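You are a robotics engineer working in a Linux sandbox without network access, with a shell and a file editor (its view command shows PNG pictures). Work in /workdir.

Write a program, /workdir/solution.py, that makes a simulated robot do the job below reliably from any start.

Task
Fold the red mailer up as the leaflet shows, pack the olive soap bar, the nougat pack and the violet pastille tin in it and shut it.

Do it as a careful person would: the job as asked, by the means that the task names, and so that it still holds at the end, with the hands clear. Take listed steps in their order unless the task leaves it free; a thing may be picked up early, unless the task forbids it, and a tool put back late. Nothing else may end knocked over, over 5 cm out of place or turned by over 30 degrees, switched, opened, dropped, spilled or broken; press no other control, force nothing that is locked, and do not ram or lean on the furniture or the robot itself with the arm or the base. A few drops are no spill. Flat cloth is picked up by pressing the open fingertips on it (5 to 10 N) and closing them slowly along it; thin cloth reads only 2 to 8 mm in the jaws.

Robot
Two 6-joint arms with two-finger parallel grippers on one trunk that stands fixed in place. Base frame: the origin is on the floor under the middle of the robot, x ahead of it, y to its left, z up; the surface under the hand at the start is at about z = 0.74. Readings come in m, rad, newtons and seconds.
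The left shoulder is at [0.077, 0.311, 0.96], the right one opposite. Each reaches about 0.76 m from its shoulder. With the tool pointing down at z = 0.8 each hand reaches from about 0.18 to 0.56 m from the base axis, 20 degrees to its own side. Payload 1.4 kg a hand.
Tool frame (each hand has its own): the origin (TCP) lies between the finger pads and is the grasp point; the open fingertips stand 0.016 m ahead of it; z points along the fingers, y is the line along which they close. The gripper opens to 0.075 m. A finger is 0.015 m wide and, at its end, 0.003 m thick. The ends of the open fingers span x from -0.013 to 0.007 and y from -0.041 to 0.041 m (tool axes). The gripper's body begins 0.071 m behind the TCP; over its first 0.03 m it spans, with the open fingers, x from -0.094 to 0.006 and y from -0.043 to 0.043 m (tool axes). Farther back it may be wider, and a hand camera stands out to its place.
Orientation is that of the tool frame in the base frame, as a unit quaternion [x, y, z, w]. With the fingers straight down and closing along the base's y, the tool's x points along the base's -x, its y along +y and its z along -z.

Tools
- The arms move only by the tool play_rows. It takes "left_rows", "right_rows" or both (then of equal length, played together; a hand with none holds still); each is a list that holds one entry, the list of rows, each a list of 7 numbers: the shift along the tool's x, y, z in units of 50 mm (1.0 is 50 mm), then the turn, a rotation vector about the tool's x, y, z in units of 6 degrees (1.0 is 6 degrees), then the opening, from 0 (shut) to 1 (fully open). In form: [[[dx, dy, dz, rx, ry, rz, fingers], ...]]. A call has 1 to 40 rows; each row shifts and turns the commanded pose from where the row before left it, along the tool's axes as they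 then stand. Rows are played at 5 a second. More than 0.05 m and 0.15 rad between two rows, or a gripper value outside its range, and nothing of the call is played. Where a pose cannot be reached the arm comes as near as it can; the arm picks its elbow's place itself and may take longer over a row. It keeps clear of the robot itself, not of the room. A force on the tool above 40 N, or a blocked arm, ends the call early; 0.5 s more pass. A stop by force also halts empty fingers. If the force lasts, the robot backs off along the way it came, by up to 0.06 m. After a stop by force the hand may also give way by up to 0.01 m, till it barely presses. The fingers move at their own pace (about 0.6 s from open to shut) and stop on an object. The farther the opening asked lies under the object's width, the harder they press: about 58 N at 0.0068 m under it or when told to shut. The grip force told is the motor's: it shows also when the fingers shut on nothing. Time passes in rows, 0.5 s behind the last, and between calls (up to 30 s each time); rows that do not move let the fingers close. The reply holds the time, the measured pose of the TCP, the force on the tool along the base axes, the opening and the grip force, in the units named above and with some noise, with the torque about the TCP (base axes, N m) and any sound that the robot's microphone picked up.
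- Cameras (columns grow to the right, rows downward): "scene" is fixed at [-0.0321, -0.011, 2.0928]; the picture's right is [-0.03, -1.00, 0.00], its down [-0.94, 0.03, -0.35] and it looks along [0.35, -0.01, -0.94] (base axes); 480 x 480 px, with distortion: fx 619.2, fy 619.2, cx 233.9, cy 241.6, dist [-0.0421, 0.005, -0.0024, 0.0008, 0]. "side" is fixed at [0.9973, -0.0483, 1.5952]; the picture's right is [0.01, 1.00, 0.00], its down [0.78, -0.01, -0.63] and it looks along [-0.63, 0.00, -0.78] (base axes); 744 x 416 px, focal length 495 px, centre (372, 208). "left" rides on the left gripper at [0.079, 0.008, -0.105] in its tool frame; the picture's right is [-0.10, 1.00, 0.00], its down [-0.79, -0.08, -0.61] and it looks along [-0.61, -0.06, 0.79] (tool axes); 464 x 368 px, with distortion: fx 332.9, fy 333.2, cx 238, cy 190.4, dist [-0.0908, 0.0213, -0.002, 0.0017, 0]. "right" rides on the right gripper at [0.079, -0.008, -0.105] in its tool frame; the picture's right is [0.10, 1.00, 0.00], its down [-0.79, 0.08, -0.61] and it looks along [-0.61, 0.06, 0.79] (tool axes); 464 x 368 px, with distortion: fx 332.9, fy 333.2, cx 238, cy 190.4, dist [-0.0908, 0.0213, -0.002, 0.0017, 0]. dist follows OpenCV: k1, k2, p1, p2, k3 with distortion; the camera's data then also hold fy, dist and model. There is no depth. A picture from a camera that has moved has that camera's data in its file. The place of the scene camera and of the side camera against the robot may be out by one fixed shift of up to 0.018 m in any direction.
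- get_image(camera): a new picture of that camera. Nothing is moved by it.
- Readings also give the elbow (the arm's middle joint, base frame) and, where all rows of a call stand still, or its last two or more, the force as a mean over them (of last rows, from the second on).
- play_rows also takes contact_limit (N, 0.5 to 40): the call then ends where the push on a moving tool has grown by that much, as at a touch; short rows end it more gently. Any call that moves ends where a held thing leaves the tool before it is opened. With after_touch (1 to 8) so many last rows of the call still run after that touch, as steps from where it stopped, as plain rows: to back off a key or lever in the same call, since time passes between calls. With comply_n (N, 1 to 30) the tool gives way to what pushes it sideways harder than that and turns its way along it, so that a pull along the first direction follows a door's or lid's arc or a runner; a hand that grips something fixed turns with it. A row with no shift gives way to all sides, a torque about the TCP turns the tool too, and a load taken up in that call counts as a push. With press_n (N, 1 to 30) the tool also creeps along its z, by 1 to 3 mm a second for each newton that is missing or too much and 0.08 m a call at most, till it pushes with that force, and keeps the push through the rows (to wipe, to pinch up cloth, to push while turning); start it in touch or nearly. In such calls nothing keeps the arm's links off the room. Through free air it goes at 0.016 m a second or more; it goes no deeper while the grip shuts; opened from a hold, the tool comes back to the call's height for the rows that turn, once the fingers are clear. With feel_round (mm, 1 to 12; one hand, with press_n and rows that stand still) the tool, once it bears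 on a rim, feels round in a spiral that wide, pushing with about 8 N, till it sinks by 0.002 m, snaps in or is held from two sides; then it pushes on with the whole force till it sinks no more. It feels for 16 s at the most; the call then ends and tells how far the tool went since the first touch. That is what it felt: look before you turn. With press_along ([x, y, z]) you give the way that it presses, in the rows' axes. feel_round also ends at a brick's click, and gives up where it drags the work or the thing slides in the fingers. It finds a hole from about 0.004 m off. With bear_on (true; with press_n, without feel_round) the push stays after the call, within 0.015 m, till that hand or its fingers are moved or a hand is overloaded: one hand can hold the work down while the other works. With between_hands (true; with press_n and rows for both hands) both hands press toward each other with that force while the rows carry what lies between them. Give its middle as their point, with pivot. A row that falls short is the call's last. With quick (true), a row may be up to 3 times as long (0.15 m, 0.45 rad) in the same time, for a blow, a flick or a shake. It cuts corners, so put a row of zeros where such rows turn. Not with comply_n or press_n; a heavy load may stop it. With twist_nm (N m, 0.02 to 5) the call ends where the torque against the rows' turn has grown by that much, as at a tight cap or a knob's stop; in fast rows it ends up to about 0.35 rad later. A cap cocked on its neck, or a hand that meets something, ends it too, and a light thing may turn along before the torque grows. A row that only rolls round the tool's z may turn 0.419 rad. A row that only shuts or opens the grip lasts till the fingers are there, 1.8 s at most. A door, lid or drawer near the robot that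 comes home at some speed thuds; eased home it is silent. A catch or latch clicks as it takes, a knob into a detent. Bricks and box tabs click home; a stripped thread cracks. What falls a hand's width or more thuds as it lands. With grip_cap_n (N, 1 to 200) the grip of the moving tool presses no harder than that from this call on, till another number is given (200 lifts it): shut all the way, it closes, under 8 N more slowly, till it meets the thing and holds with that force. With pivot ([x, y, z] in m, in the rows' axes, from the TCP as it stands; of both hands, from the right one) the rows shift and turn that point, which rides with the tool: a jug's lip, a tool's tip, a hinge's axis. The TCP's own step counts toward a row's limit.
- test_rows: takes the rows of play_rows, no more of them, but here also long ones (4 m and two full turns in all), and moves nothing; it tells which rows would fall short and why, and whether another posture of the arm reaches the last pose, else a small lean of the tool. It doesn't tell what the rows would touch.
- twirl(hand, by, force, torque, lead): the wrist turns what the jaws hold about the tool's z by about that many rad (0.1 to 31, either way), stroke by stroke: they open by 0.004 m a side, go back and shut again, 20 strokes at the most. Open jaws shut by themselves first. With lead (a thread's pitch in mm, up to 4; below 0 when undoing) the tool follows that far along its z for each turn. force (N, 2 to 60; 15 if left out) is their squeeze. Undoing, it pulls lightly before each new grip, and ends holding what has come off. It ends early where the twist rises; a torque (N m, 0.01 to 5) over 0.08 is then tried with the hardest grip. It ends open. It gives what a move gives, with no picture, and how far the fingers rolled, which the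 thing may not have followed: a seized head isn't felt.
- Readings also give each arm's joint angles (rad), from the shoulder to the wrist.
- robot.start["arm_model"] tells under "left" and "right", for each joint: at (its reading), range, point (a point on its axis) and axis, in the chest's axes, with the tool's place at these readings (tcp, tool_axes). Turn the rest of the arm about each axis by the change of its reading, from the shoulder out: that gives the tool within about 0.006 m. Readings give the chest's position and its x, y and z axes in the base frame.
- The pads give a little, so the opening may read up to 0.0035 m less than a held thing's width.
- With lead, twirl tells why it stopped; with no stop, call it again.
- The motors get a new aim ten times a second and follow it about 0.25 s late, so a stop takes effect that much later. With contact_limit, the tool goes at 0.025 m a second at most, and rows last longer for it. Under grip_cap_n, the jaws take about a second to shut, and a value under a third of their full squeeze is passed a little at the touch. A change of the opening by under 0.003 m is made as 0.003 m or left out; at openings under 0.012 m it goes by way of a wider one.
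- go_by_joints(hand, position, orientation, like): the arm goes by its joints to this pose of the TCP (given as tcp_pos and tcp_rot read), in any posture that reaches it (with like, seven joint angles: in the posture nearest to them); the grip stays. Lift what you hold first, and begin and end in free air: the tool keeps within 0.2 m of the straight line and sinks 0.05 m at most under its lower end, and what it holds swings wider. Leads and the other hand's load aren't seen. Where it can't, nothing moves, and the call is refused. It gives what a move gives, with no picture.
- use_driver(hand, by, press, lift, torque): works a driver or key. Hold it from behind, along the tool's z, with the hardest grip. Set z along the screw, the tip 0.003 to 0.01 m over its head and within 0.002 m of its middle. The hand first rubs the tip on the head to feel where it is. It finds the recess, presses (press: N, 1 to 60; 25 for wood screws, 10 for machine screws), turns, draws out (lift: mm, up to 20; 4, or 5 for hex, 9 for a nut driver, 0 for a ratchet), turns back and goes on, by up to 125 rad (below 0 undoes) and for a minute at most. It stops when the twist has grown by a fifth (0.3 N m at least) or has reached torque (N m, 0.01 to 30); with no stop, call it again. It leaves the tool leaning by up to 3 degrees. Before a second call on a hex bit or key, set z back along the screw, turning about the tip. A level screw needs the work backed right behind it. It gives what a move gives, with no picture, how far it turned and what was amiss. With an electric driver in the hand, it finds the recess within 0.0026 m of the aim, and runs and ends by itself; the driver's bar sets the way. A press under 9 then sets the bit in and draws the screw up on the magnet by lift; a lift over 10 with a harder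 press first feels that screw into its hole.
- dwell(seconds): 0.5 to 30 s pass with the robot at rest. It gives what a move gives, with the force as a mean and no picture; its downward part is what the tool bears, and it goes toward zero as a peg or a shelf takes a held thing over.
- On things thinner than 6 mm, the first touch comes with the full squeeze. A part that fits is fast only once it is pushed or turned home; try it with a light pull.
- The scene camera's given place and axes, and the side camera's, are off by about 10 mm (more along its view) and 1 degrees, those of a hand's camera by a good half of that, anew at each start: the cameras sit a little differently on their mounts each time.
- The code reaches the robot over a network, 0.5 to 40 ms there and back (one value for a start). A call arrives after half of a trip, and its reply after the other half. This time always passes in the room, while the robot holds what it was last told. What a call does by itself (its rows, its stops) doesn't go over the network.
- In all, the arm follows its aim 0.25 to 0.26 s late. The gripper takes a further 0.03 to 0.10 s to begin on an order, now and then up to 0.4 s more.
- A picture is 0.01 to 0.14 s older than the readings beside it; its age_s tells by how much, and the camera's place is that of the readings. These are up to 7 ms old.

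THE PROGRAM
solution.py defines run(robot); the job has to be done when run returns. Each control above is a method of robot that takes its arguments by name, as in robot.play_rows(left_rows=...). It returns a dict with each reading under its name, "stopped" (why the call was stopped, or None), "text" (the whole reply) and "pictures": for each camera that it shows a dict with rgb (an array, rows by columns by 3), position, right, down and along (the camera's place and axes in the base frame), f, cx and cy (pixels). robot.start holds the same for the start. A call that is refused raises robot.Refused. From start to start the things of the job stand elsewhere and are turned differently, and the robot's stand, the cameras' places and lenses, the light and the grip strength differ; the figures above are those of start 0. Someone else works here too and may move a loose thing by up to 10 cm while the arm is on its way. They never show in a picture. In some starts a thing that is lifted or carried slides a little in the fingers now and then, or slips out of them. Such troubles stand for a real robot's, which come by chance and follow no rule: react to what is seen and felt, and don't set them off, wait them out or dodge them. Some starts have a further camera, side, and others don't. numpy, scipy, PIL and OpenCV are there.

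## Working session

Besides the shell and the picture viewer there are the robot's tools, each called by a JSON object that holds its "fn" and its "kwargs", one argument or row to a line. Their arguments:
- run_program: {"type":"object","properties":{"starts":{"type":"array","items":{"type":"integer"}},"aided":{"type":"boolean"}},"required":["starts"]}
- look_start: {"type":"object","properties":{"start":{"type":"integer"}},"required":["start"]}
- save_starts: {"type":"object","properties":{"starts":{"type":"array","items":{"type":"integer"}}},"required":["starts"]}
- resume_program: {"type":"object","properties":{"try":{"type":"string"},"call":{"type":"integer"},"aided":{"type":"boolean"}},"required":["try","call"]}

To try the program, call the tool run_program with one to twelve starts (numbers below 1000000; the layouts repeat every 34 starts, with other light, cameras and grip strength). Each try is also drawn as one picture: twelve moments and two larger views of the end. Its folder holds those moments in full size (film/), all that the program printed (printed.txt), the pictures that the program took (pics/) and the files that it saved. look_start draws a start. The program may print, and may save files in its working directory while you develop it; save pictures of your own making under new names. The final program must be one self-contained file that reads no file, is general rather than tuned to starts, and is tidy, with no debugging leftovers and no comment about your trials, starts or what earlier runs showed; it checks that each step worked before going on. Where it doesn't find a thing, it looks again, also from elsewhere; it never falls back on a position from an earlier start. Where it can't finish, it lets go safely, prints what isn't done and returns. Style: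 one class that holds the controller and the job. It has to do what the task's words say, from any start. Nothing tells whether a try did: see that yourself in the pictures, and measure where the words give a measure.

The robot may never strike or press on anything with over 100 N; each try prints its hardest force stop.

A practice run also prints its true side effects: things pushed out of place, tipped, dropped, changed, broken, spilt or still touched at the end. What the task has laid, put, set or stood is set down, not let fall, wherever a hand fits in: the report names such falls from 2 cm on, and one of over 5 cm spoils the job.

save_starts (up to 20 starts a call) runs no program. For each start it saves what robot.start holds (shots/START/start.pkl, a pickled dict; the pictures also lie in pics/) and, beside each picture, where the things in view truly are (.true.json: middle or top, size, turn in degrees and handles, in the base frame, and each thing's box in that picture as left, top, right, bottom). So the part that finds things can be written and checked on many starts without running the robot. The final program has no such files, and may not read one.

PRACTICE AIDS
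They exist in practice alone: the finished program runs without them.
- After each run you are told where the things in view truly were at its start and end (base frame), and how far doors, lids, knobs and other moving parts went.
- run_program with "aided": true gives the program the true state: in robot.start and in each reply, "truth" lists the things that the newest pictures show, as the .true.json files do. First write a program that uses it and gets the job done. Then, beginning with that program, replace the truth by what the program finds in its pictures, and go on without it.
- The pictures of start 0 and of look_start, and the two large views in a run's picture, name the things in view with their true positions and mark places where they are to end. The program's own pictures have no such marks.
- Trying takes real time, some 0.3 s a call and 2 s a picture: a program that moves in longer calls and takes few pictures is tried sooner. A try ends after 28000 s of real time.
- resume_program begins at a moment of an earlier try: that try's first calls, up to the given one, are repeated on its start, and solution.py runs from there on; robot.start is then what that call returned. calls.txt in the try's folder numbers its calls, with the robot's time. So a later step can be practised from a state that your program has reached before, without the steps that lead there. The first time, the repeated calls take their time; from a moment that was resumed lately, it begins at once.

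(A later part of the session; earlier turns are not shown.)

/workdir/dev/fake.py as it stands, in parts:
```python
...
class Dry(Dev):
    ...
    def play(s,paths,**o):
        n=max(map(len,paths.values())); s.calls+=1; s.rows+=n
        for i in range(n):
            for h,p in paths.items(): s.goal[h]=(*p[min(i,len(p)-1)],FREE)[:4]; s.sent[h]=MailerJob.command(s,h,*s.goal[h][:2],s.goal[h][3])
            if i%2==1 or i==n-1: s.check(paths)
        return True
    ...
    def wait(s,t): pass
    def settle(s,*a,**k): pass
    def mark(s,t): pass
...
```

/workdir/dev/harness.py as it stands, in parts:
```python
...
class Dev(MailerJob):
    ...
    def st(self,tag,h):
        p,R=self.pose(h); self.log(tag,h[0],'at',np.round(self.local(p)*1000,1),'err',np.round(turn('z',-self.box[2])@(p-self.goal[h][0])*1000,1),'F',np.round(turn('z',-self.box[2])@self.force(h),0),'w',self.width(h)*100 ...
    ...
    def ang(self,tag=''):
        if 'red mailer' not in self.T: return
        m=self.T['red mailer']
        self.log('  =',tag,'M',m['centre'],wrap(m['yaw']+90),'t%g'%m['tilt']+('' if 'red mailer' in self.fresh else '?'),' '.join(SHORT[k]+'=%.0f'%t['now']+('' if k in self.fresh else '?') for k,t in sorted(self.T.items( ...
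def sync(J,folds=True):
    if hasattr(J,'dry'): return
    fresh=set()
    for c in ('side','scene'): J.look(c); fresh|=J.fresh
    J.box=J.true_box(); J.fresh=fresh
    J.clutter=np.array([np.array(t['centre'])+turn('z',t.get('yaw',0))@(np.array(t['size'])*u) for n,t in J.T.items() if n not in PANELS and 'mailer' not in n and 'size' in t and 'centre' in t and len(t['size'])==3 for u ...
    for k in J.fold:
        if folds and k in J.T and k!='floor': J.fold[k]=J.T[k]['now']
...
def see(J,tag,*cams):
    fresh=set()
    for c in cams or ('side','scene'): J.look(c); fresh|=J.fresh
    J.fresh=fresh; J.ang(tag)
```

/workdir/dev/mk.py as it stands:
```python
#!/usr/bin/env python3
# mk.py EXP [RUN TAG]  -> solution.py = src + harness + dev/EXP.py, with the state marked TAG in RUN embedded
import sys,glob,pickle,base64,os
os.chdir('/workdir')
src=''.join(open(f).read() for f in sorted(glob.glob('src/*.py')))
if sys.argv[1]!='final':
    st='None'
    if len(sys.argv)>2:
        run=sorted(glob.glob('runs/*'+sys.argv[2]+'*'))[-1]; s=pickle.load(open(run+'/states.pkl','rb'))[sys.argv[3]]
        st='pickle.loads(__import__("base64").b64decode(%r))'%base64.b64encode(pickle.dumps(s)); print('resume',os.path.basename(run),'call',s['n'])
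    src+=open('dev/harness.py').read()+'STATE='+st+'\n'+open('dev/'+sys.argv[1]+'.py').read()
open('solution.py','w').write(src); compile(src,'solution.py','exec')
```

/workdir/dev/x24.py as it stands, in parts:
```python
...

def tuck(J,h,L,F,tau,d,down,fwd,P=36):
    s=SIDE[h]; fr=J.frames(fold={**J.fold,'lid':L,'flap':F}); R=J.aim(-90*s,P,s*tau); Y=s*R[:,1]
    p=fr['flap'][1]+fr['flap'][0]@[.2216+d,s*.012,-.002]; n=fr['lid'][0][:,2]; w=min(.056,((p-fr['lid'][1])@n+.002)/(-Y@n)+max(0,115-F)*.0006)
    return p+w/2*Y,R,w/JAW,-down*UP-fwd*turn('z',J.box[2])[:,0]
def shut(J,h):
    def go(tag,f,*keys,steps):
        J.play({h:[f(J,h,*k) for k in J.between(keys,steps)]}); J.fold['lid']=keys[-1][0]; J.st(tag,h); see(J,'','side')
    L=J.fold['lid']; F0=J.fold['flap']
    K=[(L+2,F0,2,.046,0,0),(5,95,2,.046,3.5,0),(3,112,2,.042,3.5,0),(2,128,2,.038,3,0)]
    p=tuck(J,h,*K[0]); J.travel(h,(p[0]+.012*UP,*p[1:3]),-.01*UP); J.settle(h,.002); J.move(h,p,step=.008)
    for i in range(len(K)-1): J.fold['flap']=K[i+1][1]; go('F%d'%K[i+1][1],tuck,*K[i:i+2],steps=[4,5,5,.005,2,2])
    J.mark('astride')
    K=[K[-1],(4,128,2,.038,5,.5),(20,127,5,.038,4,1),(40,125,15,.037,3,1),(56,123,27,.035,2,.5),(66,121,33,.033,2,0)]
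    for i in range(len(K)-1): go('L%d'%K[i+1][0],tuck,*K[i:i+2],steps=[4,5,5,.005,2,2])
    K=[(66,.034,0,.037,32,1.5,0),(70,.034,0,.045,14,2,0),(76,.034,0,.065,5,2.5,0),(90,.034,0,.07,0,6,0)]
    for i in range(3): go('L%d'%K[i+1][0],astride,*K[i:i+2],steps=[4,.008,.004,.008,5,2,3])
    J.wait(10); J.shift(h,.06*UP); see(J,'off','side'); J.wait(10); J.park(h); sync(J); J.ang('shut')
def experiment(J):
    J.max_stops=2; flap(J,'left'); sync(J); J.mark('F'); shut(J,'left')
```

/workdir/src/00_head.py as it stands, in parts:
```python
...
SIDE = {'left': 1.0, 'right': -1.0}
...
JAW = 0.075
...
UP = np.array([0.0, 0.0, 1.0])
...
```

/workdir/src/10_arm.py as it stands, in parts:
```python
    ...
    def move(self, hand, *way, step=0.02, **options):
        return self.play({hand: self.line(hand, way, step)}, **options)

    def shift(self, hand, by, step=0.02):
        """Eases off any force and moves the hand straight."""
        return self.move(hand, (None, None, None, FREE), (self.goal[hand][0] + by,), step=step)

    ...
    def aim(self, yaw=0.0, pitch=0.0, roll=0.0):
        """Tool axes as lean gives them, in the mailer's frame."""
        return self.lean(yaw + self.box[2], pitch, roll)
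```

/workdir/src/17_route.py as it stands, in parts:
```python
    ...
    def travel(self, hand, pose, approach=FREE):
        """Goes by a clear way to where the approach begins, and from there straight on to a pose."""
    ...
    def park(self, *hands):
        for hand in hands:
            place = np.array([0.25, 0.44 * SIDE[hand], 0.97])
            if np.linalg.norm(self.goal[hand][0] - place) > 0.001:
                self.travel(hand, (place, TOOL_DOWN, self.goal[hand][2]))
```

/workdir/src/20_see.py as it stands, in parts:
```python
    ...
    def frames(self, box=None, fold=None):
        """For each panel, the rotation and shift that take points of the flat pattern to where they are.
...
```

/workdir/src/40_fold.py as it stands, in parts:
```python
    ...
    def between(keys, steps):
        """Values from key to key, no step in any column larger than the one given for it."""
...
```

```bash
cd /workdir
python3 - <<'E'
s=open('dev/x24.py').read()
i=s.index("def tuck(")
s=s[:i]+'''def tuck(J,h,L,F,tau,d,down,fwd,P=36):
    s=SIDE[h]; fr=J.frames(fold={**J.fold,'lid':L,'flap':F}); R=J.aim(-90*s,P,s*tau); Y=s*R[:,1]
    p=fr['flap'][1]+fr['flap'][0]@[.2216+d,s*.012,-.002]; n=fr['lid'][0][:,2]; w=min(.056,((p-fr['lid'][1])@n+.002)/(-Y@n)+max(0,115-F)*.0006)
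    return p+w/2*Y,R,w/JAW,fr['lid'][0]@[-down,0,fwd]
def go(J,h,tag,f,*keys,steps):
    J.play({h:[f(J,h,*k) for k in J.between(keys,steps)]}); J.fold['lid']=keys[-1][0]; J.st(tag,h); see(J,'x','side')
def straddle(J,h):
    L=J.fold['lid']; F0=J.fold['flap']
    K=[(L+2,F0,2,.046,0,0),(5,95,2,.046,2.5,0),(3,112,2,.042,2.5,0),(2,124,2,.036,2.5,0)]
    p=tuck(J,h,*K[0]); J.travel(h,(p[0]+.012*UP,*p[1:3]),-.01*UP); J.settle(h,.002); J.move(h,p,step=.008)
    for i in range(len(K)-1): J.fold['flap']=K[i+1][1]; go(J,h,'F%d'%K[i+1][1],tuck,*K[i:i+2],steps=[4,5,5,.005,2,2])
    J.mark('astride')
def shut(J,h):
    K=[(2,124,2,.036,2.5,0),(6,124,2,.036,3,2.5),(20,123,5,.036,2.5,3.5),(40,122,15,.035,2,3.5),(56,121,27,.034,2,3.5),(72,120,35,.032,1.5,3.5)]
    for i in range(len(K)-1): go(J,h,'L%d'%K[i+1][0],tuck,*K[i:i+2],steps=[4,5,5,.005,2,2])
    J.mark('in')
    K=[(72,.032,0,.037,35,3.5,1),(74,.032,0,.045,14,3.5,0),(78,.032,0,.065,5,4,0),(90,.032,0,.07,0,9,0)]
    for i in range(3): go(J,h,'L%d'%K[i+1][0],astride,*K[i:i+2],steps=[4,.008,.004,.008,5,2,3])
    J.mark('down'); J.wait(10); see(J,'on','side'); J.shift(h,.06*UP); see(J,'off','side'); J.wait(10); J.park(h); sync(J); J.ang('shut')
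def experiment(J):
    J.max_stops=2; straddle(J,'left'); shut(J,'left')
'''
open('dev/x25.py','w').write(s)
E
python3 dev/mk.py x25 063 F
```

```text
resume 063_start6 call 515
```

{"fn": "resume_program", "kwargs": {
  "try": "063_start6",
  "call": 515,
  "aided": true
}}

```text
start 6: the program ran to its end; ended at 902 s after 34 calls; force stops 0; side effects: none; picture: runs/064_start6/film.png
truly, at the start (base frame, m): red mailer middle [0.417, -0.08, 0.741], turned -90.0 degrees; olive soap bar middle [0.566, 0.16, 0.748], turned -23.0 degrees; red mailer inside top [0.421, -0.08, 0.743], turned -90.0 degrees; nougat pack middle [0.536, -0.344, 0.748], turned -64.0 degrees; violet pastille tin middle [0.382, 0.238, 0.748], turned -32.0 degrees; red mailer right front ear middle [0.333, -0.194, 0.741], turned to -0.0 degrees (shut 90.0, open 0.0); red mailer front wall middle [0.332, -0.08, 0.741], turned to 0.0 degrees (shut 90.0, open 0.0); red mailer left front ear middle [0.333, 0.034, 0.741], turned to -0.0 degrees (shut 90.0, open 0.0); red mailer right outer wall middle [0.417, -0.205, 0.741], turned to -0.0 degrees (shut 90.0, open 0.0); red mailer right wall top middle [0.417, -0.24, 0.741], turned to 0.0 degrees (shut 90.0, open 0.0); red mailer left wall top middle [0.417, 0.08, 0.741], turned to 0.0 degrees (shut 90.0, open 0.0); red mailer left inner wall middle [0.417, 0.114, 0.741], turned to 0.0 degrees (shut 90.0, open 0.0); red mailer left outer wall middle [0.417, 0.045, 0.741], turned to -0.0 degrees (shut 90.0, open 0.0); red mailer right inner wall middle [0.417, -0.274, 0.741], turned to 0.0 degrees (shut 90.0, open 0.0); red mailer right back ear middle [0.501, -0.194, 0.741], turned to 0.0 degrees (shut 90.0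, open 0.0); red mailer back wall middle [0.503, -0.08, 0.741], turned to -0.0 degrees (shut 90.0, open 0.0)
truly, at the end (base frame, m): small tower leg middle [0.299, -0.414, 0.766], turned -90.0 degrees; small tower leg middle [0.305, -0.483, 0.766], turned 90.0 degrees; tower arch middle [0.368, -0.435, 0.762], turned -90.0 degrees; small tower leg middle [0.299, -0.546, 0.766], turned 0.0 degrees; tower arch middle [0.368, -0.52, 0.762], turned -90.0 degrees; tower arch middle [0.42, -0.435, 0.762], turned -90.0 degrees; small tower leg middle [0.299, -0.603, 0.766], turned -90.0 degrees; tower arch middle [0.42, -0.52, 0.762], turned -90.0 degrees; large tower leg middle [0.497, -0.431, 0.773], turned 180.0 degrees; large tower leg middle [0.487, -0.517, 0.773], turned -90.0 degrees; narrow tower shaft middle [0.34, -0.66, 0.761], turned -90.0 degrees; large tower leg middle [0.57, -0.441, 0.773], turned 0.0 degrees; large tower leg middle [0.57, -0.517, 0.773], turned -90.0 degrees; tower base middle [0.5, -0.655, 0.747], turned -90.0 degrees; red mailer right wall top middle [0.399, -0.095, 0.804], turned to 92.4 degrees (shut 90.0, open 0.0); red mailer left wall top middle [0.396, 0.086, 0.804], turned to 93.2 degrees (shut 90.0, open 0.0)
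truly, parts that move: red mailer right front ear turns from 90 (shut) to 0 (open) degrees: -0 at the start, -0 to -0 on the way, -0 at the end; red mailer front wall turns from 90 (shut) to 0 (open) degrees: 0 at the start, 0 to 89.6 on the way, 89.4 at the end; red mailer left front ear turns from 90 (shut) to 0 (open) degrees: -0 at the start, -0 to -0 on the way, -0 at the end; red mailer right outer wall turns from 90 (shut) to 0 (open) degrees: -0 at the start, -0 to 89.6 on the way, 89.6 at the end; red mailer right wall top turns from 90 (shut) to 0 (open) degrees: 0 at the start, 0 to 92.5 on the way, 92.4 at the end; red mailer left wall top turns from 90 (shut) to 0 (open) degrees: 0 at the start, 0 to 93.3 on the way, 93.2 at the end; red mailer left inner wall turns from 90 (shut) to 0 (open) degrees: 0 at the start, 0 to 86.1 on the way, 86.1 at the end; red mailer left outer wall turns from 90 (shut) to 0 (open) degrees: -0 at the start, -0 to 89.6 on the way, 89.6 at the end
```

```bash
cd /workdir; dev/l2
```

```text
== runs/064_start6
#520 F95 l at [25.1 13 158.9] err [-3.5 1 -5.2] F [1 -1 2] w 56
#521 = x M [.407 -.007 .741] 0 t0 back=90 flap=104 front=90 LW=89 lid=5 RW=87
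#522 F112 l at [26.8 14.3 150.5] err [-5.9 2.3 -3.7] F [-2 0 2] w 43
#523 = x M [.407 -.007 .741] 0 t0 back=90 flap=117 front=90 LW=89 lid=4 RW=87
#524 F124 l at [30.5 13.7 147.1] err [-7.3 1.7 -3.3] F [5 -2 4] w 31.5
#525 = x M [.407 -.007 .741] 0 t0 back=90 flap=129 front=90 LW=89 lid=4 RW=87
#525 MARK astride
#526 L6 l at [20.4 11.9 142.2] err [-11.5 -.1 -5.6] F [-2 2 3] w 31.5
#527 = x M [.407 -.007 .741] 0 t0 back=91 flap=130 front=90 LW=89 lid=9 RW=87
#528 L20 l at [7.2 10.9 136.1] err [-6.1 -1.1 -1.2] F [5 -2 6] w 32.8
#529 = x M [.406 -.007 .741] 0 t0 back=91 flap=129 front=90 LW=89 lid=18 RW=87
#530 L40 l at [-13.5 11.6 114.3] err [-5.9 -.4 -3.1] F [3 -1 5] w 34.5
#531 = x M [.405 -.007 .741] 0 t0 back=91 flap=130 front=90 LW=89 lid=39 RW=88
#532 L56 l at [-26.9 13.4 90.5] err [-7.4 1.4 -7.7] F [0 -0 4] w 35.7
#533 = x M [.405 -.007 .741] 0 t0 back=91 flap=125 front=90 LW=89 lid=62 RW=88
#534 L72 l at [-30.5 13.6 71.2] err [-5.9 1.6 -5.7] F [-2 0 4] w 36.7
#535 = x M [.406 -.007 .741] 0 t0 back=91 flap=122 front=90 LW=89 lid=77 RW=89
#535 MARK in
#536 L74 l at [-39.3 13.4 75.8] err [-2.8 1.4 -5.3] F [0 -1 2] w 45.5
#537 = x M [.404 -.006 .741] 0 t0 back=91 flap=100 front=89 LW=89 lid=78 RW=89
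#538 L78 l at [-53.8 14.7 72.1] err [-5.5 2.7 -6.7] F [-1 1 1] w 64.8
#539 = x M [.399 -.005 .741] 1 t0 back=91 flap=96 front=89 LW=89 lid=83 RW=89
#540 L90 l at [-57.1 16.9 63.9] err [-4.1 4.9 -2.8] F [-3 3 13] w 70.7
#541 = x M [.397 -.004 .741] 1 t0 back=91 flap=88 front=89 LW=89 lid=92 RW=89
#541 MARK down
#543 = on M [.397 -.004 .741] 1 t0 back=91 flap=88 front=89 LW=89 lid=92 RW=89
#545 = off M [.398 -.004 .741] 1 t0 back=91 flap=88 front=89 LW=89 lid=92 RW=89
#549 = shut M [.398 -.004 .741] 1 t0 back=91? flap=88? front=89? LW=89? lid=92? RW=89?
```

View /workdir/runs/064_start6/film.png

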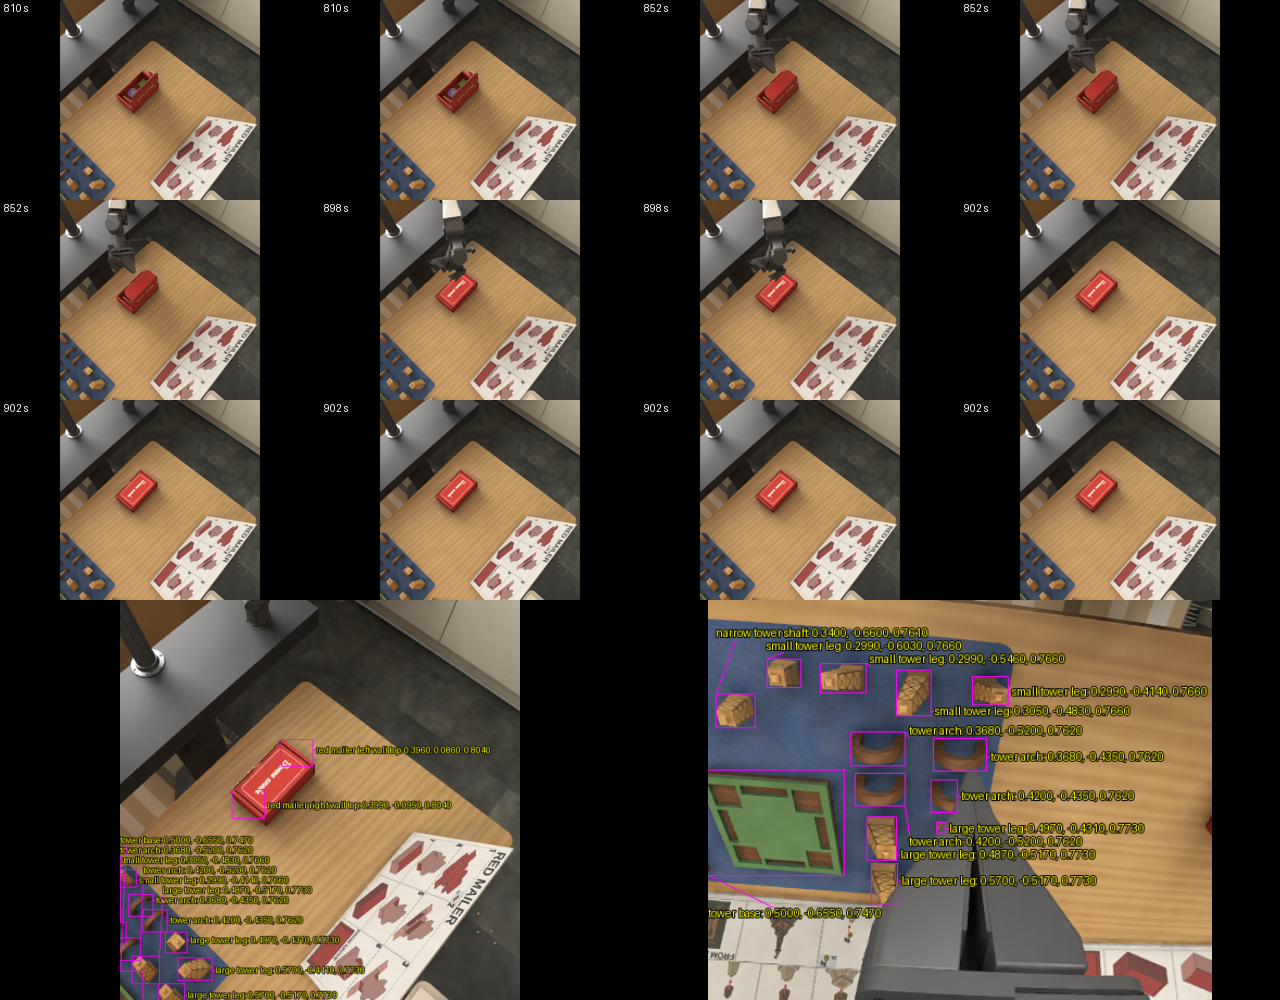

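```bash
cd /workdir
tail -c 1500 runs/064_start6/texts.txt; grep -i -E "click|heard" runs/064_start6/texts.txt | cut -c1-200 | head; ls runs/064_start6
```

```text
 1.963, 0.34, 1.114, -0.782]
left_elbow: [0.1311, 0.2399, 1.214]
right_tcp_pos: [0.2606, -0.4351, 0.9878]
right_tcp_rot: [0.0, 0.999, 0.024, -0.023]
right_ft_force: [0.4, -0.4, -0.8]
right_mean force: [0.14, 0.03, -0.12]
right_torque: [0.01, -0.01, 0.01]
right_grip_width: 0.0
right_grip_force: 40.4
right_joint angles: [-0.517, 0.084, 0.0, 1.716, 1.403, 1.552, -0.517]
right_elbow: [0.0967, -0.321, 1.2231]
chest position: [0.0, -0.0001, 0.9601]
chest axes: [[1.0, 0.0, 0.0], [0.0, 1.0, 0.0], [0.0, 0.0, 1.0]]
#547 ['stopped', 'text', 'clock', 'chest position', 'chest axes', 'truth', 'pictures']
clock: 902.2
left_tcp_pos: [0.2493, 0.454, 0.9783]
left_tcp_rot: [0.018, 0.999, 0.032, 0.039]
left_ft_force: [1.5, 0.2, 0.2]
left_torque: [0.02, -0.01, -0.05]
left_grip_width: 0.0707
left_grip_force: 0.1
left_joint angles: [-0.574, -0.068, 0.0, 1.888, 1.222, 1.58, -0.609]
left_elbow: [0.0621, 0.301, 1.2229]
right_tcp_pos: [0.2606, -0.4351, 0.9878]
right_tcp_rot: [0.0, 0.999, 0.024, -0.022]
right_ft_force: [0.1, 0.6, -0.6]
right_torque: [0.02, -0.02, 0.02]
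right_grip_width: 0.0
right_grip_force: 40.2
right_joint angles: [-0.517, 0.084, 0.0, 1.716, 1.403, 1.552, -0.517]
right_elbow: [0.0967, -0.321, 1.2231]
left joints allow a turn about the tool's z of: [1.396, -2.793]
chest position: [0.0, -0.0001, 0.9601]
chest axes: [[1.0, 0.0, 0.0], [0.0, 1.0, 0.0], [0.0, 0.0, 1.0]]
#548 ['stopped', 'text', 'taken', 'truth', 'pictures']
taken
#549 ['stopped', 'text', 'taken', 'truth', 'pictures']
taken
calls.txt
film
film.png
log.txt
pics
printed.txt
recs.pkl
solution.py
states.pkl
texts.txt
views.pkl
```

```bash
cd /workdir; for f in x10 x16 x17 x20 x22; do echo "#### $f"; cat dev/$f.py; done
```

```text
#### x10
def front(J,H=-105,P=38,eb=.03,hold=(.097,.0),hl=(90,22,40),top=92,r4=28):
    h,o='left','right'; E=(-.1172,eb)
    J.pin(o,*hold,J.aim(*hl),height=.08)
    k=J.get_under(h,'floor',E,90); J.st('under',h)
    k2=(22,.006,2,.45,0,P,42); k3=(45,.018,0,.45,0,P,45); k4=(top,.02,0,.45,0,P,r4); k5=(64,.02,0,.3,0,P,26)
    J.play({h:J.stroke('floor',E,90,k,k2,k3,k4,lift=1.5),o:J.line(o,[(None,None,None,-16*UP)])}); J.fold.update(floor=top,back=top); J.st('top',h); J.look('scene'); J.ang()
    J.log(J.catch_up(h,J.crease('floor',top)[0][:,2]),J.goal[h][3]); J.wait(7); J.look('side'); J.ang()
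    J.play({h:J.stroke('floor',E,90,k4,k5)}); J.grip(h,0.)
    J.fold.update(floor=64,back=64); J.st('pinch',h); J.look('scene'); J.ang()
    if J.width(h)<.001: raise Unfinished('no pinch')
    x,y,H0=J.box
    J.shift(o,-.07*J.goal[o][1][:,2]+.02*UP); J.park(o); J.st('free',h); J.fold['back']=.58*top; y=max(y,-.02)
    J.play({h:J.carry(h,'front',(x,y,H0,5,59,0),(x,y,H0,0,70,3),(x,y,H0,0,90,2),(x,y,H,0,90,1))}); J.st('down',h); J.look('scene'); J.ang()
    J.play({h:J.carry(h,'front',(x,y,H,0,100,3),(x,y,H,0,147,4))}); J.st('over',h); J.look('side'); J.ang()
    J.wait(8); J.ang()
    J.play({h:J.carry(h,'front',(x,y,H,0,86,1),(x,y,-75,0,86,1))}); J.grip(h,.4); J.shift(h,.08*UP); J.park(h); sync(J); J.ang('released')
def turn_box(J,h,yaw,b,to):
    f,og=J.frames()['front']; R=turn('z',J.box[2])@turn('y',J.fold['front']-90)@J.lean(yaw); p=og+f@[-.09,b,0]
    J.travel(h,(p-.045*R[:,2],R,.4),height=.11); J.settle(h,.002); J.move(h,(p,),(None,None,0.)); J.grip(h,0.); J.st('pinch',h)
    J.play({h:J.carry(h,'front',(*to,0,J.fold['front'],1))}); J.st('turned',h); J.grip(h,.4); J.shift(h,-.05*J.goal[h][1][:,2]); J.park(h); sync(J); J.ang('turned')
def back(J,yaw=10,roll=62):
    h,o='right','left'; t=J.fold['back']
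    J.pin(o,0,.187,J.aim(0,15,0),.85,force=14)
    K=[(t-6,.19,-.17,yaw,0,roll),(t-6,.19,-.11,yaw,0,roll),(90,.19,-.07,yaw,0,roll-4),(150,.18,-.06,yaw,0,42)]
    J.travel(h,J.shove('back',K[0])[0],height=.14); J.settle(h,.003); J.st('at',h)
    for i in range(3):
        J.play({h:J.shove('back',*K[i:i+2])}); J.st('lid%d'%i,h); J.look('side'); J.ang()
    J.wait(8); J.play({h:J.shove('back',K[3],(72,.19,-.08,yaw,0,roll-8),(72,.19,-.19,yaw,0,roll-8))}); J.fold['back']=86; J.park(h); J.shift(o,.08*UP); J.park(o); sync(J); J.ang('back')
def experiment(J):
    sync(J); front(J); J.mark('front')
    turn_box(J,'right',90,-.045,(.39,-.04,-28)); J.mark('turned')
    if J.fold['back']<40: return
    back(J); J.mark('back')
#### x16
def back(J,yaw=10,roll=62,end=151):
    h,o='right','left'; t=J.fold['back']; A=.208
    J.pin(o,0,.196,J.aim(0,15,0),.55,force=16)
    K=[(t-7,A,-.16,yaw,0,roll),(t-7,A,-.085,yaw,0,roll),(90,A,-.06,yaw,0,roll-4),(120,.18,-.05,yaw,0,48),(end,.135,-.04,yaw,0,35)]
    J.travel(h,J.shove('back',K[0])[0]); J.settle(h,.003); J.st('at',h)
    J.play({h:J.shove('back',*K)}); J.fold['back']=end-4; J.st('lid',h); see(J,'','side')
    J.log(J.catch_up(h,J.crease('back',end)[0][:,2]),J.goal[h][3]); see(J,'','side')
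    J.wait(9); J.fold['back']=86; J.play({h:J.shove('back',K[4],K[3],(86,A,-.07,yaw,0,roll-8),(80,A,-.19,yaw,0,roll-8))}); J.park(h); J.shift(o,.08*UP); J.park(o); sync(J); J.ang('back')
def ears(J,h,roll=62):
    s=SIDE[h]; o=OTHER[h]
    for name,sa,yaws,end in (('back',1,(0,0,16,36),146),('front',-1,(0,0,12,17),140)):
        p=f'{h} {name} ear'; a=sa*.070
        K=[(-14,a,s*.13,s*yaws[0],0,-s*roll),(30,a,s*.13,s*yaws[1],0,-s*roll),(90,a,s*.127,s*yaws[2],0,-s*roll),(end,a,s*.127,s*yaws[3],0,-s*roll)]
        first=J.shove(p,K[0])[0]; out=J.aim(*K[0][3:])[:,2]
        J.travel(h,first,.05*out); J.settle(h,.002); J.st('at',h); see(J,'','side')
        for i in range(3):
            J.play({h:J.shove(p,*K[i:i+2])}); see(J,'','side')
        J.st(name,h)
        J.log(J.catch_up(h,J.crease(p,end)[0][:,2],5),J.goal[h][3]); J.wait(7); see(J,'','side')
        J.fold[p]=84; J.shift(h,-.09*J.goal[h][1][:,2]); J.st('out',h); see(J,'','side')
    J.park(h)
def experiment(J):
    sync(J)
    if not 70<J.fold['back']: return
    J.hold('right',.02,(.39,-.02,0)); J.st('hold','right'); see(J,'','side'); ears(J,'left'); J.let_go('right'); J.park('right'); sync(J); J.ang('L')
    J.hold('left',-.02,(.39,-.0,0)); J.st('hold','left'); ears(J,'right'); J.let_go('left'); J.park('left'); sync(J); J.ang('R'); J.mark('ears')
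#### x17
def ear(J,h,name,roll=62):
    s=SIDE[h]; sa,yaws,end=dict(back=(1,(0,0,16,36),146),front=(-1,(0,0,12,17),140))[name]
    p=f'{h} {name} ear'; a=sa*.074
    K=[(-35,a,s*.133,s*yaws[0],0,-s*roll),(30,a,s*.13,s*yaws[1],0,-s*roll),(90,a,s*.127,s*yaws[2],0,-s*roll),(end,a,s*.127,s*yaws[3],0,-s*roll)]
    first=J.shove(p,K[0])[0]; out=J.aim(*K[0][3:])[:,2]
    J.travel(h,first,.05*out); J.settle(h,.002)
    J.play({h:J.shove(p,*K)}); J.catch_up(h,J.crease(p,end)[0][:,2],5); J.wait(7)
    J.fold[p]=84; J.shift(h,-.09*J.goal[h][1][:,2]); see(J,name,'side')
def nudge(J,h):
    s=SIDE[h]; K=[(62,.185,s*.11,0,0,-s*62),(96,.185,s*.11,0,0,-s*62)]
    first=J.shove('back',K[0])[0]; J.travel(h,first,.04*first[1][:,2]); J.play({h:J.shove('back',*K)}); see(J,'nudge','side'); J.fold['back']=85
    J.play({h:J.shove('back',K[1],(72,*K[0][1:]))}); J.shift(h,-.06*first[1][:,2]); see(J,'','side')
def lift_side(J,h):
    s=SIDE[h]; o=OTHER[h]; p=f'{h} outer'; E=(.008,s*.2238)
    k=J.get_under(h,p,E,0); J.st('under',h)
    k2=(25,.006,2,.45,0,35,40); k3=(50,.016,0,.45,0,34,38); k4=(92,.018,0,.45,0,33,15); k5=(50,.016,0,.45,0,33,40)
    J.play({h:J.stroke(p,E,0,k,k2,k3,k4,lift=1.5)}); J.fold[p]=90; J.wait(4)
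    J.fold[p]=50; J.play({h:J.stroke(p,E,0,k4,k5,(50,-.02,0,.45,0,33,40))}); see(J,'lifted','side')
def roll(J,h):
    s=SIDE[h]; p=f'{h} outer'
    K=[(35,0,s*.2,0,33,-s*52),(60,0,s*.197,0,33,-s*42),(90,0,s*.197,0,33,-s*20)]
    first=J.shove(p,K[0])[0]; J.travel(h,first,.04*first[1][:,2])
    J.play({h:J.shove(p,*K)}); J.fold[p]=90; J.st('up2',h); see(J,'','side'); J.mark('up2')
    R=[(0,.034,0,20,2),(30,.034,.5,20,3.5),(60,.034,.76,18,3),(90,.034,.68,16,3),(120,.034,.56,14,3),(150,.034,.39,8,2),(172,.036,.24,0,0)]
    for i in range(len(R)-1):
        J.play({h:J.roll_over(h,*R[i:i+2])}); J.fold.update({f'{h} top':min(R[i+1][0],90),f'{h} inner':max(R[i+1][0]-90,0)}); J.st('r%d'%R[i+1][0],h); see(J,'','side')
    J.move(h,(J.at(0,s*.090,.027),J.aim(0,33,0),.1),(None,None,0.),(None,)); J.st('shut',h); see(J,'shut'); J.wait(3)
def experiment(J):
    J.max_stops=2; sync(J)
    J.hold('right',.02); ear(J,'left','back'); J.let_go('right'); J.park('right','left'); sync(J); J.ang('ears'); J.mark('ears')
    J.hold('left',.02,pitch=36,force=14); lift_side(J,'right'); nudge(J,'right'); roll(J,'right')
    J.let_go('right',.9); see(J,'free'); J.let_go('left'); J.park('right','left'); sync(J); J.ang('R'); J.mark('R')
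#### x20
def ear(J,h,name,roll=62):
    s=SIDE[h]; sa,yaws,end=dict(back=(1,(0,0,16,36),146),front=(-1,(0,0,12,17),140))[name]
    p=f'{h} {name} ear'; a=sa*.074
    K=[(-35,a,s*.133,s*yaws[0],0,-s*roll),(30,a,s*.13,s*yaws[1],0,-s*roll),(90,a,s*.127,s*yaws[2],0,-s*roll),(end,a,s*.127,s*yaws[3],0,-s*roll)]
    first=J.shove(p,K[0])[0]; out=J.aim(*K[0][3:])[:,2]
    J.travel(h,first,.05*out); J.settle(h,.002)
    J.play({h:J.shove(p,*K)}); J.catch_up(h,J.crease(p,end)[0][:,2],5); J.wait(7)
    J.fold[p]=84; J.shift(h,-.09*J.goal[h][1][:,2]); see(J,name,'side')
def nudge(J,h):
    s=SIDE[h]; K=[(62,.185,s*.11,0,0,-s*62),(96,.185,s*.11,0,0,-s*62)]
    first=J.shove('back',K[0])[0]; J.travel(h,first,.04*first[1][:,2]); J.play({h:J.shove('back',*K)}); see(J,'nudge','side'); J.fold['back']=85
    J.play({h:J.shove('back',K[1],(72,*K[0][1:]))}); J.shift(h,-.06*first[1][:,2]); see(J,'','side')
def lift_side(J,h):
    s=SIDE[h]; o=OTHER[h]; p=f'{h} outer'; E=(.008,s*.2238)
    k=J.get_under(h,p,E,0); J.st('under',h)
    k2=(25,.006,2,.45,0,35,40); k3=(50,.016,0,.45,0,34,38); k4=(92,.018,0,.45,0,33,15); k5=(50,.016,0,.45,0,33,40)
    J.play({h:J.stroke(p,E,0,k,k2,k3,k4,lift=1.5)}); J.fold[p]=90; J.wait(4)
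    J.fold[p]=50; J.play({h:J.stroke(p,E,0,k4,k5,(50,-.02,0,.45,0,33,40))}); see(J,'lifted','side')
def roll(J,h):
    s=SIDE[h]; p=f'{h} outer'
    K=[(35,0,s*.2,0,33,-s*52),(60,0,s*.197,0,33,-s*42),(90,0,s*.197,0,33,-s*20)]
    first=J.shove(p,K[0])[0]; J.travel(h,first,.04*first[1][:,2])
    J.play({h:J.shove(p,*K)}); J.fold[p]=90; J.st('up2',h); see(J,'','side'); 
    R=[(0,.034,0,20,2),(30,.034,.5,20,3.5),(60,.034,.76,18,3),(90,.036,.7,10,3),(120,.042,.68,-4,3),(150,.05,.58,-14,2)]
    if not J.play({h:J.roll_over(h,*R)}): J.play({h:J.roll_over(h,*R[-2:])})
    J.fold.update({f'{h} top':90,f'{h} inner':90}); J.st('r150',h); see(J,'','side'); J.mark('r150'); close(J,h)
def close(J,h):
    s=SIDE[h]; A=.028
    def P(rho,w,F=FREE,l=.04):
        r=np.radians(rho); return (J.at(A,s*(.0948+l*np.sin(r)-w/2*np.cos(r)),.0645-l*np.cos(r)-w/2*np.sin(r)),J.aim(0,50,s*rho),0.,F)
    J.move(h,(*P(14,.04,l=.034)[:2],.58),step=.008); J.st('pitched',h); see(J,'','side')
    J.play({h:[P(14,.03)]*3},grip_cap_n=45); J.st('shut',h); see(J,'shut','side')
    J.move(h,P(0,.0095),step=.003); J.st('rho0',h); see(J,'','side')
    J.grip(h,0.,grip_cap_n=14); J.st('light',h); see(J,'','side')
    for f in (8,16,24):
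        J.move(h,(J.at(A,s*.09,.016),None,None,-f*UP),step=.004); J.st('palm%d'%f,h); see(J,'','side')
    J.grip(h,.6,grip_cap_n=200); J.let_go(h,.8); see(J,'free','side')
def press(J,h,b):
    s=SIDE[h]; R=J.aim(0,33,0)
    J.move(h,(J.at(0,b,.082),R,0.)); J.settle(h); J.move(h,(J.at(0,b,.069),),(None,None,None,-16*UP),step=.005); J.wait(.5); J.st('press',h)
    J.shift(h,.05*UP); see(J,'','side')
def probe(J,h):
    R=J.aim(-90*SIDE[h],0,0); J.travel(h,(J.at(0,.02*SIDE[h],.012),R,.6),-.09*UP); J.settle(h)
    for a in (-.012,-.02,-.026): J.move(h,(J.at(a,.02*SIDE[h],.012),),step=.004); J.st('probe',h); see(J,'p','side')
    J.move(h,(J.at(-.012,.02*SIDE[h],.012),),(J.at(-.012,.02*SIDE[h],.12),)); J.park(h); sync(J)
PACK={'olive soap bar':(.046,0,.051,0,33,18,10),'violet pastille tin':(.05,-.019,-.025,0,20,0,10),'nougat pack':(.032,.032,-.025,90,18,22,6.5)}
def pack(J,h,name):
    s=SIDE[h]; w,a,b,yaw,pitch,roll,cap=PACK[name]; t=J.T[name]; c=np.array(t['centre']); c[2]=TABLE+.004+.01*np.sin(np.radians(pitch))
    yaws=[t['yaw']+90+180*k for k in range(-2,3)] if 'tin' not in name else [-20*s]
    py=max(yaws,key=lambda y:J.motor_joints(h,c,J.lean(y,pitch))[1]); R=J.lean(py,pitch); c=c+.003*R[:,0]*[1,1,0]; op=min(1,(w+.026)/JAW)
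    J.travel(h,(c+.025*UP,R,op),-.03*UP); J.settle(h); J.move(h,(c,),step=.01); J.st('at',h); J.grip(h,0.,grip_cap_n=cap); J.st('grip',h); J.shift(h,.06*UP); J.st('lift',h)
    T=turn('z',J.box[2])@(turn('y',-roll) if yaw else turn('x',roll*np.sign(b))); R=T@J.lean(-s*yaw,pitch); p=J.at(a,b,c[2]-TABLE+CARD+.002+w/2*abs(np.sin(np.radians(roll))))+.003*R[:,0]*[1,1,0]
    down=-T[:,2]*[.6,.6,0]-UP
    J.travel(h,(p-.085*down,R,0.),-.02*UP); J.settle(h); J.st('over',h); J.move(h,(p-.01*down,),step=.012); J.st('in',h); J.move(h,(p,None,None,-2*UP),step=.005); J.st('down',h); see(J,'','side')
    J.move(h,(None,None,(w+.007)/JAW,FREE),(None,)); J.st('open',h); J.move(h,(p-.1*down,),step=.012); J.grip(h,.5,grip_cap_n=200); J.park(h); sync(J); J.ang(name); J.log(J.local(np.array(J.T[name]['centre'])),J.T[name]['yaw']-J.box[2],J.T[name]['tilt'])
def experiment(J):
    J.max_stops=3; close(J,'left'); J.let_go('right'); J.park('right','left'); sync(J); J.ang('L'); J.mark('sides')
    if J.fold['left outer']<85: return
    probe(J,'left'); pack(J,'left','olive soap bar'); pack(J,'left','violet pastille tin'); pack(J,'right','nougat pack'); J.mark('packed')
#### x22
def tl(J,h,tag):
    J.look('side'); T=[J.T[f'{h} {n}']['now'] for n in ('outer','top','inner')]; J.log(tag,'w',J.width(h)*1000,np.round(T,1),sum(T),'t',J.T['red mailer']['tilt'],[int(f'{h} {n}' in J.fresh) for n in ('outer','top','inner')])
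def wall_pose(J,h,rho,l,F=FREE,w=None,A=.01):
    """rho>0: leaning outward"""
    s=SIDE[h]; r=np.radians(rho); R=J.aim(0,33,-s*rho); Y=s*R[:,1]
    w=w or .0097*np.cos(r)+l*abs(np.sin(r))
    outer=J.at(A,s*(.0948+(l*np.sin(-r) if rho<0 else 0)),.0645-l)
    return outer-w/2*Y,R,0.,F
def close(J,h):
    J.move(h,(*wall_pose(J,h,-14,.034,w=.04)[:2],.58),step=.008); tl(J,h,'pitched')
    J.play({h:[wall_pose(J,h,-14,.036,w=.03)]*3},grip_cap_n=45); tl(J,h,'shut')
    for lo,rho,more,cap in ((0,0,.004,45),(0,-7,.004,45),(0,-14,.004,45),(0,-3,.004,10),(0,-7,.007,20),(-7,-7,.004,45)):
        J.move(h,wall_pose(J,h,-14,.038),wall_pose(J,h,lo,.038),step=.003,grip_cap_n=45); tl(J,h,'lifted')
        if rho!=lo: J.move(h,wall_pose(J,h,rho,.038),step=.003); tl(J,h,'rho%d'%rho)
        J.grip(h,(J.width(h)+more)/JAW); tl(J,h,'ajar')
        J.grip(h,0.,grip_cap_n=cap); tl(J,h,'chewed%d'%cap)
        if cap<45: J.grip(h,(J.width(h)+.004)/JAW); J.grip(h,0.,grip_cap_n=45)
    J.grip(h,.6,grip_cap_n=200); J.let_go(h,.8); tl(J,h,'free')
def press(J,h,b):
    s=SIDE[h]; R=J.aim(0,33,0)
    J.move(h,(J.at(0,b,.082),R,0.)); J.settle(h); J.move(h,(J.at(0,b,.069),),(None,None,None,-16*UP),step=.005); J.wait(.5); tl(J,h,'press')
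    J.shift(h,.05*UP); tl(J,h,'off')
def experiment(J):
    J.max_stops=3; close(J,'left'); sync(J); press(J,'left',.0885); J.let_go('right'); J.park('right','left'); sync(J); J.ang('L'); J.mark('sides')
```

```bash
cd /workdir; for r in 039 044 047; do echo "## $r"; cat runs/${r}_start6/log.txt | cut -c1-150| sed 's/\[0\./[./g; s/ 0\./ ./g; s/-0\./-./g; s/  */ /g' | head -48; done; cat dev/fake.py; nproc; free -g
```

```text
## 039
#69 under l at [-99.7 23.6 24.8] err [-2.8 .4 -2.9] F [0 2 -3] w 39
#70 top l at [84.2 21.5 153.4] err [-3 -.6 -4] F [-10 -1 -2] w 33.3
#71 = M [.42 -.095 .795] -62 t97 back=97 front=4
#71 .002838 [.7038 -1.324 -.0523]
#73 = M [.42 -.095 .795] -62 t97 back=97 front=4
#75 pinch l at [-3.2 19.5 130.6] err [-3.7 -2.6 -6.2] F [2 -1 0] w 2
#76 = M [.407 -.071 .792] -62 t67 back=67 front=-3
#78 free l at [-3.2 19.5 130.6] err [-3.7 -2.6 -6.2] F [2 -1 0] w 2
#79 down l at [-36 21.6 36.7] err [6.8 -.5 -1.8] F [1 1 1] w 2
#80 = M [.39 -.041 .743] -104 t1 back=47 front=86
#81 over l at [-9.7 21.1 25.7] err [7.1 -1 13.4] F [2 -0 6] w 2.2
#82 = M [.39 -.038 .746] -106 t4 back=37 front=141 LFE=-7 RFE=-7
#83 = M [.39 -.038 .742] -105 t1 back=33 front=145 LFE=-18 lid=-1 RFE=-18
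#88 = released M [.396 -.03 .741] -75 t0 back=39? front=85? LFE=-6? lid=-1? RFE=-6?
#88 MARK front
#92 pinch r at [-57.9 -46.9 36.3] err [-1.4 -1.9 -1.1] F [-1 1 1] w 2.2
#93 turned r at [-59.2 -43 36.7] err [-2.7 2 -.8] F [-0 2 2] w 2.2
#97 = turned M [.389 -.038 .741] -29 t0 back=42? front=86? LFE=-6? lid=-2? RFE=-6?
#97 MARK turned
#101 at r at [146.2 -171 99.1] err [-1.1 -1 -1.4] F [-2 2 -1] w 0
#102 lid0 r at [153.5 -111.1 96.5] err [-2.6 -1.1 4.2] F [-0 0 0] w 0
#103 = M [.389 -.038 .742] -29 t0 back=40 front=85? LFE=-6 lid=-2 RFE=-6?
#104 lid1 r at [60.1 -71.4 137.7] err [-.5 -1.4 .2] F [6 0 -2] w 0
#105 = M [.389 -.038 .742] -29 t0 back=40 front=85? LFE=-6 lid=-2 RFE=-6?
#106 lid2 r at [-53.2 -59.9 71.9] err [-.7 .1 2.9] F [1 -1 2] w 0
#107 = M [.389 -.038 .742] -29 t0 back=40? front=85 LFE=-6 lid=-2? RFE=-6
#113 = back M [.389 -.038 .742] -29 t0 back=40? front=85? LFE=-6? lid=-2? RFE=-6?
#113 MARK back
## 044
#99 = M [.389 -.038 .741] -29 t0 back=42? front=86? LFE=-6? RFE=-6?
#103 at r at [180.7 -159.7 88.3] err [-.4 .3 -.1] F [-3 1 -0] w 0
#104 lid r at [.3 -31.2 58] err [14.8 8.8 12.8] F [1 -1 3] w 0
#105 = M [.389 -.038 .742] -29 t0 back=136 lid=5
#108 .007494 [-3.231 1.791 -6.665]
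#109 = M [.389 -.038 .742] -29 t0 back=142 LBE=-11 lid=8 RBE=-11
#116 = back M [.389 -.038 .742] -29 t0 back=85? front=85? LBE=-7? LFE=-6? RBE=-7? RFE=-6?
#116 MARK back
#119 STOP stopped in row 1 (right hand): the held thing left the tool; the commanded pose is now the measured one []
#121 hold r at [-38.4 39.3 59.9] err [16.9 19.3 20.5] F [-3 -1 11] w 2
#122 = M [.37 .119 .741] -24 t0 back=126 flap=4 front=84 lid=-26 RW=-25
#125 at l at [75.7 126.4 17.2] err [1 -0 1.6] F [4 2 -3] w 0
#126 = M [.369 .118 .741] -23 t0 back=128 lid=-29
#128 = M [.365 .118 .741] -21 t0 back=130 LW=3 lid=-31
#130 = M [.356 .103 .743] -15 t1 back=132 LW=25 lid=-36 RW=-18
#131 STOP stopped in row 14 (left hand): the force on the tool passed its limit at 40 N (the readings are from after the []
#131 UNFINISHED dev: stopped
## 047
#213 = back M [.396 -.002 .742] 0 t0 back=74 front=90 LBE=84 LFE=85 RBE=83 RFE=87
#218 = ears M [.396 -.002 .741] 0 t0 back=74? front=86? LBE=84? LFE=85? RBE=83? RFE=87?
#218 MARK ears
#227 under r at [1.3 -206.6 21.7] err [.1 -3.5 -6] F [2 -4 2] w 39
#231 = lifted M [.395 -.001 .742] 1 t0 back=74 front=90 LBE=84 LFE=85 RBE=83 RFE=87 RO=49
#231 UNREACH right [.5248 -.1473 .8689] -.02202 [-.0187 1.356 .4182 1.468 .47 -.0471]
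#234 = nudge M [.395 -.001 .743] 1 t1 back=92 front=91 LBE=84 LFE=85 lid=2 RBE=88 RFE=87? RO=47 RW=3
#237 = M [.395 -.001 .742] 1 t0 back=85 RBE=83
#239 up2 r at [-2.1 -101.5 101.7] err [-2.1 -3.4 -3.5] F [-4 -5 -0] w 0
#240 = M [.395 -.001 .742] 1 t0 back=84 RBE=88 RFE=89 RI=2 RO=85 RT=3
#240 MARK up2
#241 r30 r at [-2.9 -86.6 95.4] err [-2.9 6.7 -.3] F [-4 -4 2] w 37.5
#242 = M [.395 -.001 .741] 1 t0 RBE=90 RI=14 RO=90 RT=26
#243 r60 r at [-2.5 -79.7 78.4] err [-2.5 6.2 -1.1] F [-3 -2 3] w 57.5
#244 = M [.395 -.001 .741] 1 t0 RT=53
#245 r90 r at [-2.7 -77.7 55.8] err [-2.7 -1.7 -5.1] F [2 2 3] w 50.8
#246 = M [.395 -.001 .741] 1 t0 RO=87 RT=90
#247 r120 r at [-2.4 -81.7 39.5] err [-2.4 -6.7 -5.3] F [1 0 3] w 42.5
#248 = M [.395 -.001 .741] 1 t0 RI=41 RT=92
#249 r150 r at [.3 -82.4 32.5] err [.3 -1.1 -1.3] F [1 2 1] w 29
#250 = M [.395 -.001 .741] 1 t0 RI=59 RO=89
#251 r172 r at [-.7 -83.4 30.9] err [-.7 4.9 2.1] F [0 -1 3] w 19.8
#252 = M [.395 -.001 .742] 1 t0 RI=71
#253 shut r at [-.7 -83.5 30.9] err [-.7 6.5 3.9] F [-2 -3 7] w 18.7
#255 = shut M [.395 -.001 .741] 1 t0 back=84 front=90 LBE=84 LFE=85 RBE=89 RFE=89 RI=76 RO=89 RT=89
#259 = free M [.395 -.001 .742] 1 t0 back=84 front=90 LBE=84 LFE=85 RBE=83 RFE=89? RI=44 RO=51 RT=52
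#264 = R M [.395 -.001 .741] 1 t0 back=84? front=86? LBE=84? LFE=85? RBE=83? RFE=89? RI=44? RO=51? RT=52?
#264 MARK R
# offline check: runs job steps on an ideal kinematic robot and reports the least clearances (mm) since the last report
import sys,pickle,os,numpy as np
sys.path.insert(0,'/workdir'); os.chdir('/workdir/tmp')
import solution as S
from solution import *
class Stub:
    class Refused(Exception): pass
    def __init__(s,st=6): s.start=dict(pickle.load(open(f'../shots/{st}/start.pkl','rb')),text='')
RAD=dict(fore=.04,knuck=.068,wrist=.053,body=.03,cam=.015,fing=.016)
def caps(h,q):
    p,R,ch=MailerJob.forward(h,q); T=lambda *v:p+R@v
    seg=dict(fore=(ch[1],ch[2]),knuck=(ch[2],ch[3]),wrist=(ch[3],T(-.045,0,-.09)),body=(T(-.075,0,-.09),T(-.015,0,-.09)),cam=(T(0,0,-.135),T(.08,0,-.125)),fing=(T(-.03,0,-.06),T(0,0,0)))
    return np.vstack([np.linspace(*seg[k],6) for k in RAD])
RR=np.repeat(list(RAD.values()),6); NM=np.repeat(list(RAD),6); BP=MailerJob.body_points()
PATHS={n:PANELS[n][3][:,:2].astype('f') for n in PANELS}
class Dry(Dev):
    dry=True; quiet=False; panels=True
    def __init__(s,box,fold={}):
        super().__init__(Stub()); s.box=np.array(box,float); s.fold.update(fold); s.worst={}; s.reports=[]; s.calls=0; s.rows=0
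        s.goal={h:(np.array([.25,.44*SIDE[h],.97]),TOOL_DOWN,1.,FREE) for h in SIDE}; s.sent={h:s.goal[h][:2] for h in SIDE}
    def sag(s,h,j): return np.zeros(6)
    def pose(s,h): return s.goal[h][:2] if hasattr(s,'goal') else s.read_pose(h)
    def width(s,h): return max(s.goal[h][2]*JAW,getattr(s,'held',.0025)) if hasattr(s,'goal') else JAW
    def m(s,k,v,note=''):
        if v<s.worst.get(k,(9,))[0]: s.worst[k]=(v,note)
    def check(s,moving):
        C={}
        for h in SIDE:
            tip,R,op,F=s.goal[h]; q,room=s.motor_joints(h,tip,R); qc,room2=s.motor_joints(h,*MailerJob.command(s,h,tip,R,F)); C[h]=caps(h,qc)
            if h not in moving: continue
            if np.any(F): room=min(room,room2)
            lim=np.minimum(q-JOINT_LOW,JOINT_HIGH-q); s.m('room_'+h[0],room/10,'j%d'%(lim.argmin()+1) if lim.min()<=room+.03 else 'far')
            for qq in (q,qc):
                p,A,ch=s.forward(h,qq); P=np.vstack([s.finger_points(op)[::5],BP])@A.T+p; box=lambda P:np.linalg.norm(np.maximum(np.abs(P-[0,0,.845])-[.16,.43,.027],0),axis=1).min()
                s.m('plat_'+h[0],min(box(P),box(np.linspace(ch[2],ch[3],3))-.045))
            arm=np.vstack([np.linspace(ch[1],ch[2],8),np.linspace(ch[0],ch[1],8)]); s.m('self_'+h[0],np.linalg.norm(P[-40:,None]-arm[None],axis=2).min()-.045)
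            B=BP@R.T+tip; Fp=s.finger_points(op); Fp=Fp[Fp[:,2]<-.035]@R.T+tip; s.m('table_'+h[0],min(B[:,2].min(),Fp[:,2].min()+.005)-TABLE)
            if s.panels:
                LK=np.vstack([np.linspace(ch[2],ch[3],3),np.linspace(ch[1],ch[2],6)]); LK=np.vstack([np.linspace(*s.forward(h,q)[2][2:4],3),np.linspace(*s.forward(h,q)[2][1:3],6)])
                for name in ('lid','flap','left wing','right wing'):
                    ax,o=s.frames()[name]; Pp=s.rim[name][0]@ax.T+o; s.m('link_'+h[0],np.linalg.norm(Pp[:,None]-LK[None],axis=2).min()-.045,SHORT[name])
                for name,(ax,o) in s.frames().items():
                    if ax[2,2]>.995 and o[2]<.745: continue
                    L=(B-o)@ax; L=L[np.abs(L[:,2])<.015]; lo,hi=PATHS[name].min(0)-.015,PATHS[name].max(0)+.015; L=L[((L[:,:2]>lo)&(L[:,:2]<hi)).all(1)]
                    if len(L): s.m('card_'+h[0],min(np.hypot(max(0,-cv2.pointPolygonTest(PATHS[name],(float(l[0]),float(l[1])),True)),l[2]) for l in L),SHORT[name])
        D=np.linalg.norm(C['left'][:,None]-C['right'][None],axis=2)-RR[:,None]-RR[None]; i,j=np.unravel_index(D.argmin(),D.shape); s.m('arms',D.min(),NM[i]+'/'+NM[j])
    def play(s,paths,**o):
        n=max(map(len,paths.values())); s.calls+=1; s.rows+=n
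        for i in range(n):
            for h,p in paths.items(): s.goal[h]=(*p[min(i,len(p)-1)],FREE)[:4]; s.sent[h]=MailerJob.command(s,h,*s.goal[h][:2],s.goal[h][3])
            if i%2==1 or i==n-1: s.check(paths)
        return True
    def st(s,tag='',*a):
        lim=dict(link=.01,room=.008,plat=.015,self=.01,table=.008,card=.01,arms=.025)
        t=' '.join('%s=%.0f%s'%(k,v*1000,'('+n+')' if n else '') for k,(v,n) in s.worst.items() if v<lim[k.split('_')[0]]); s.worst={}
        if t: s.reports.append(tag.strip()+': '+t)
    ang=note=st
    def wait(s,t): pass
    def settle(s,*a,**k): pass
    def mark(s,t): pass
    def look(s,n): pass
    def log(s,*a): pass
    def track(s,*a,**k): return True
def run(f,boxes,fold={}):
    for b in boxes:
        J=Dry(b,fold); f(J); J.st('end'); print(b,' | '.join(J.reports) or 'ok')
2
               total        used        free      shared  buff/cache   available
Mem:               3           0           3           0           0           3
Swap:              0           0           0
```

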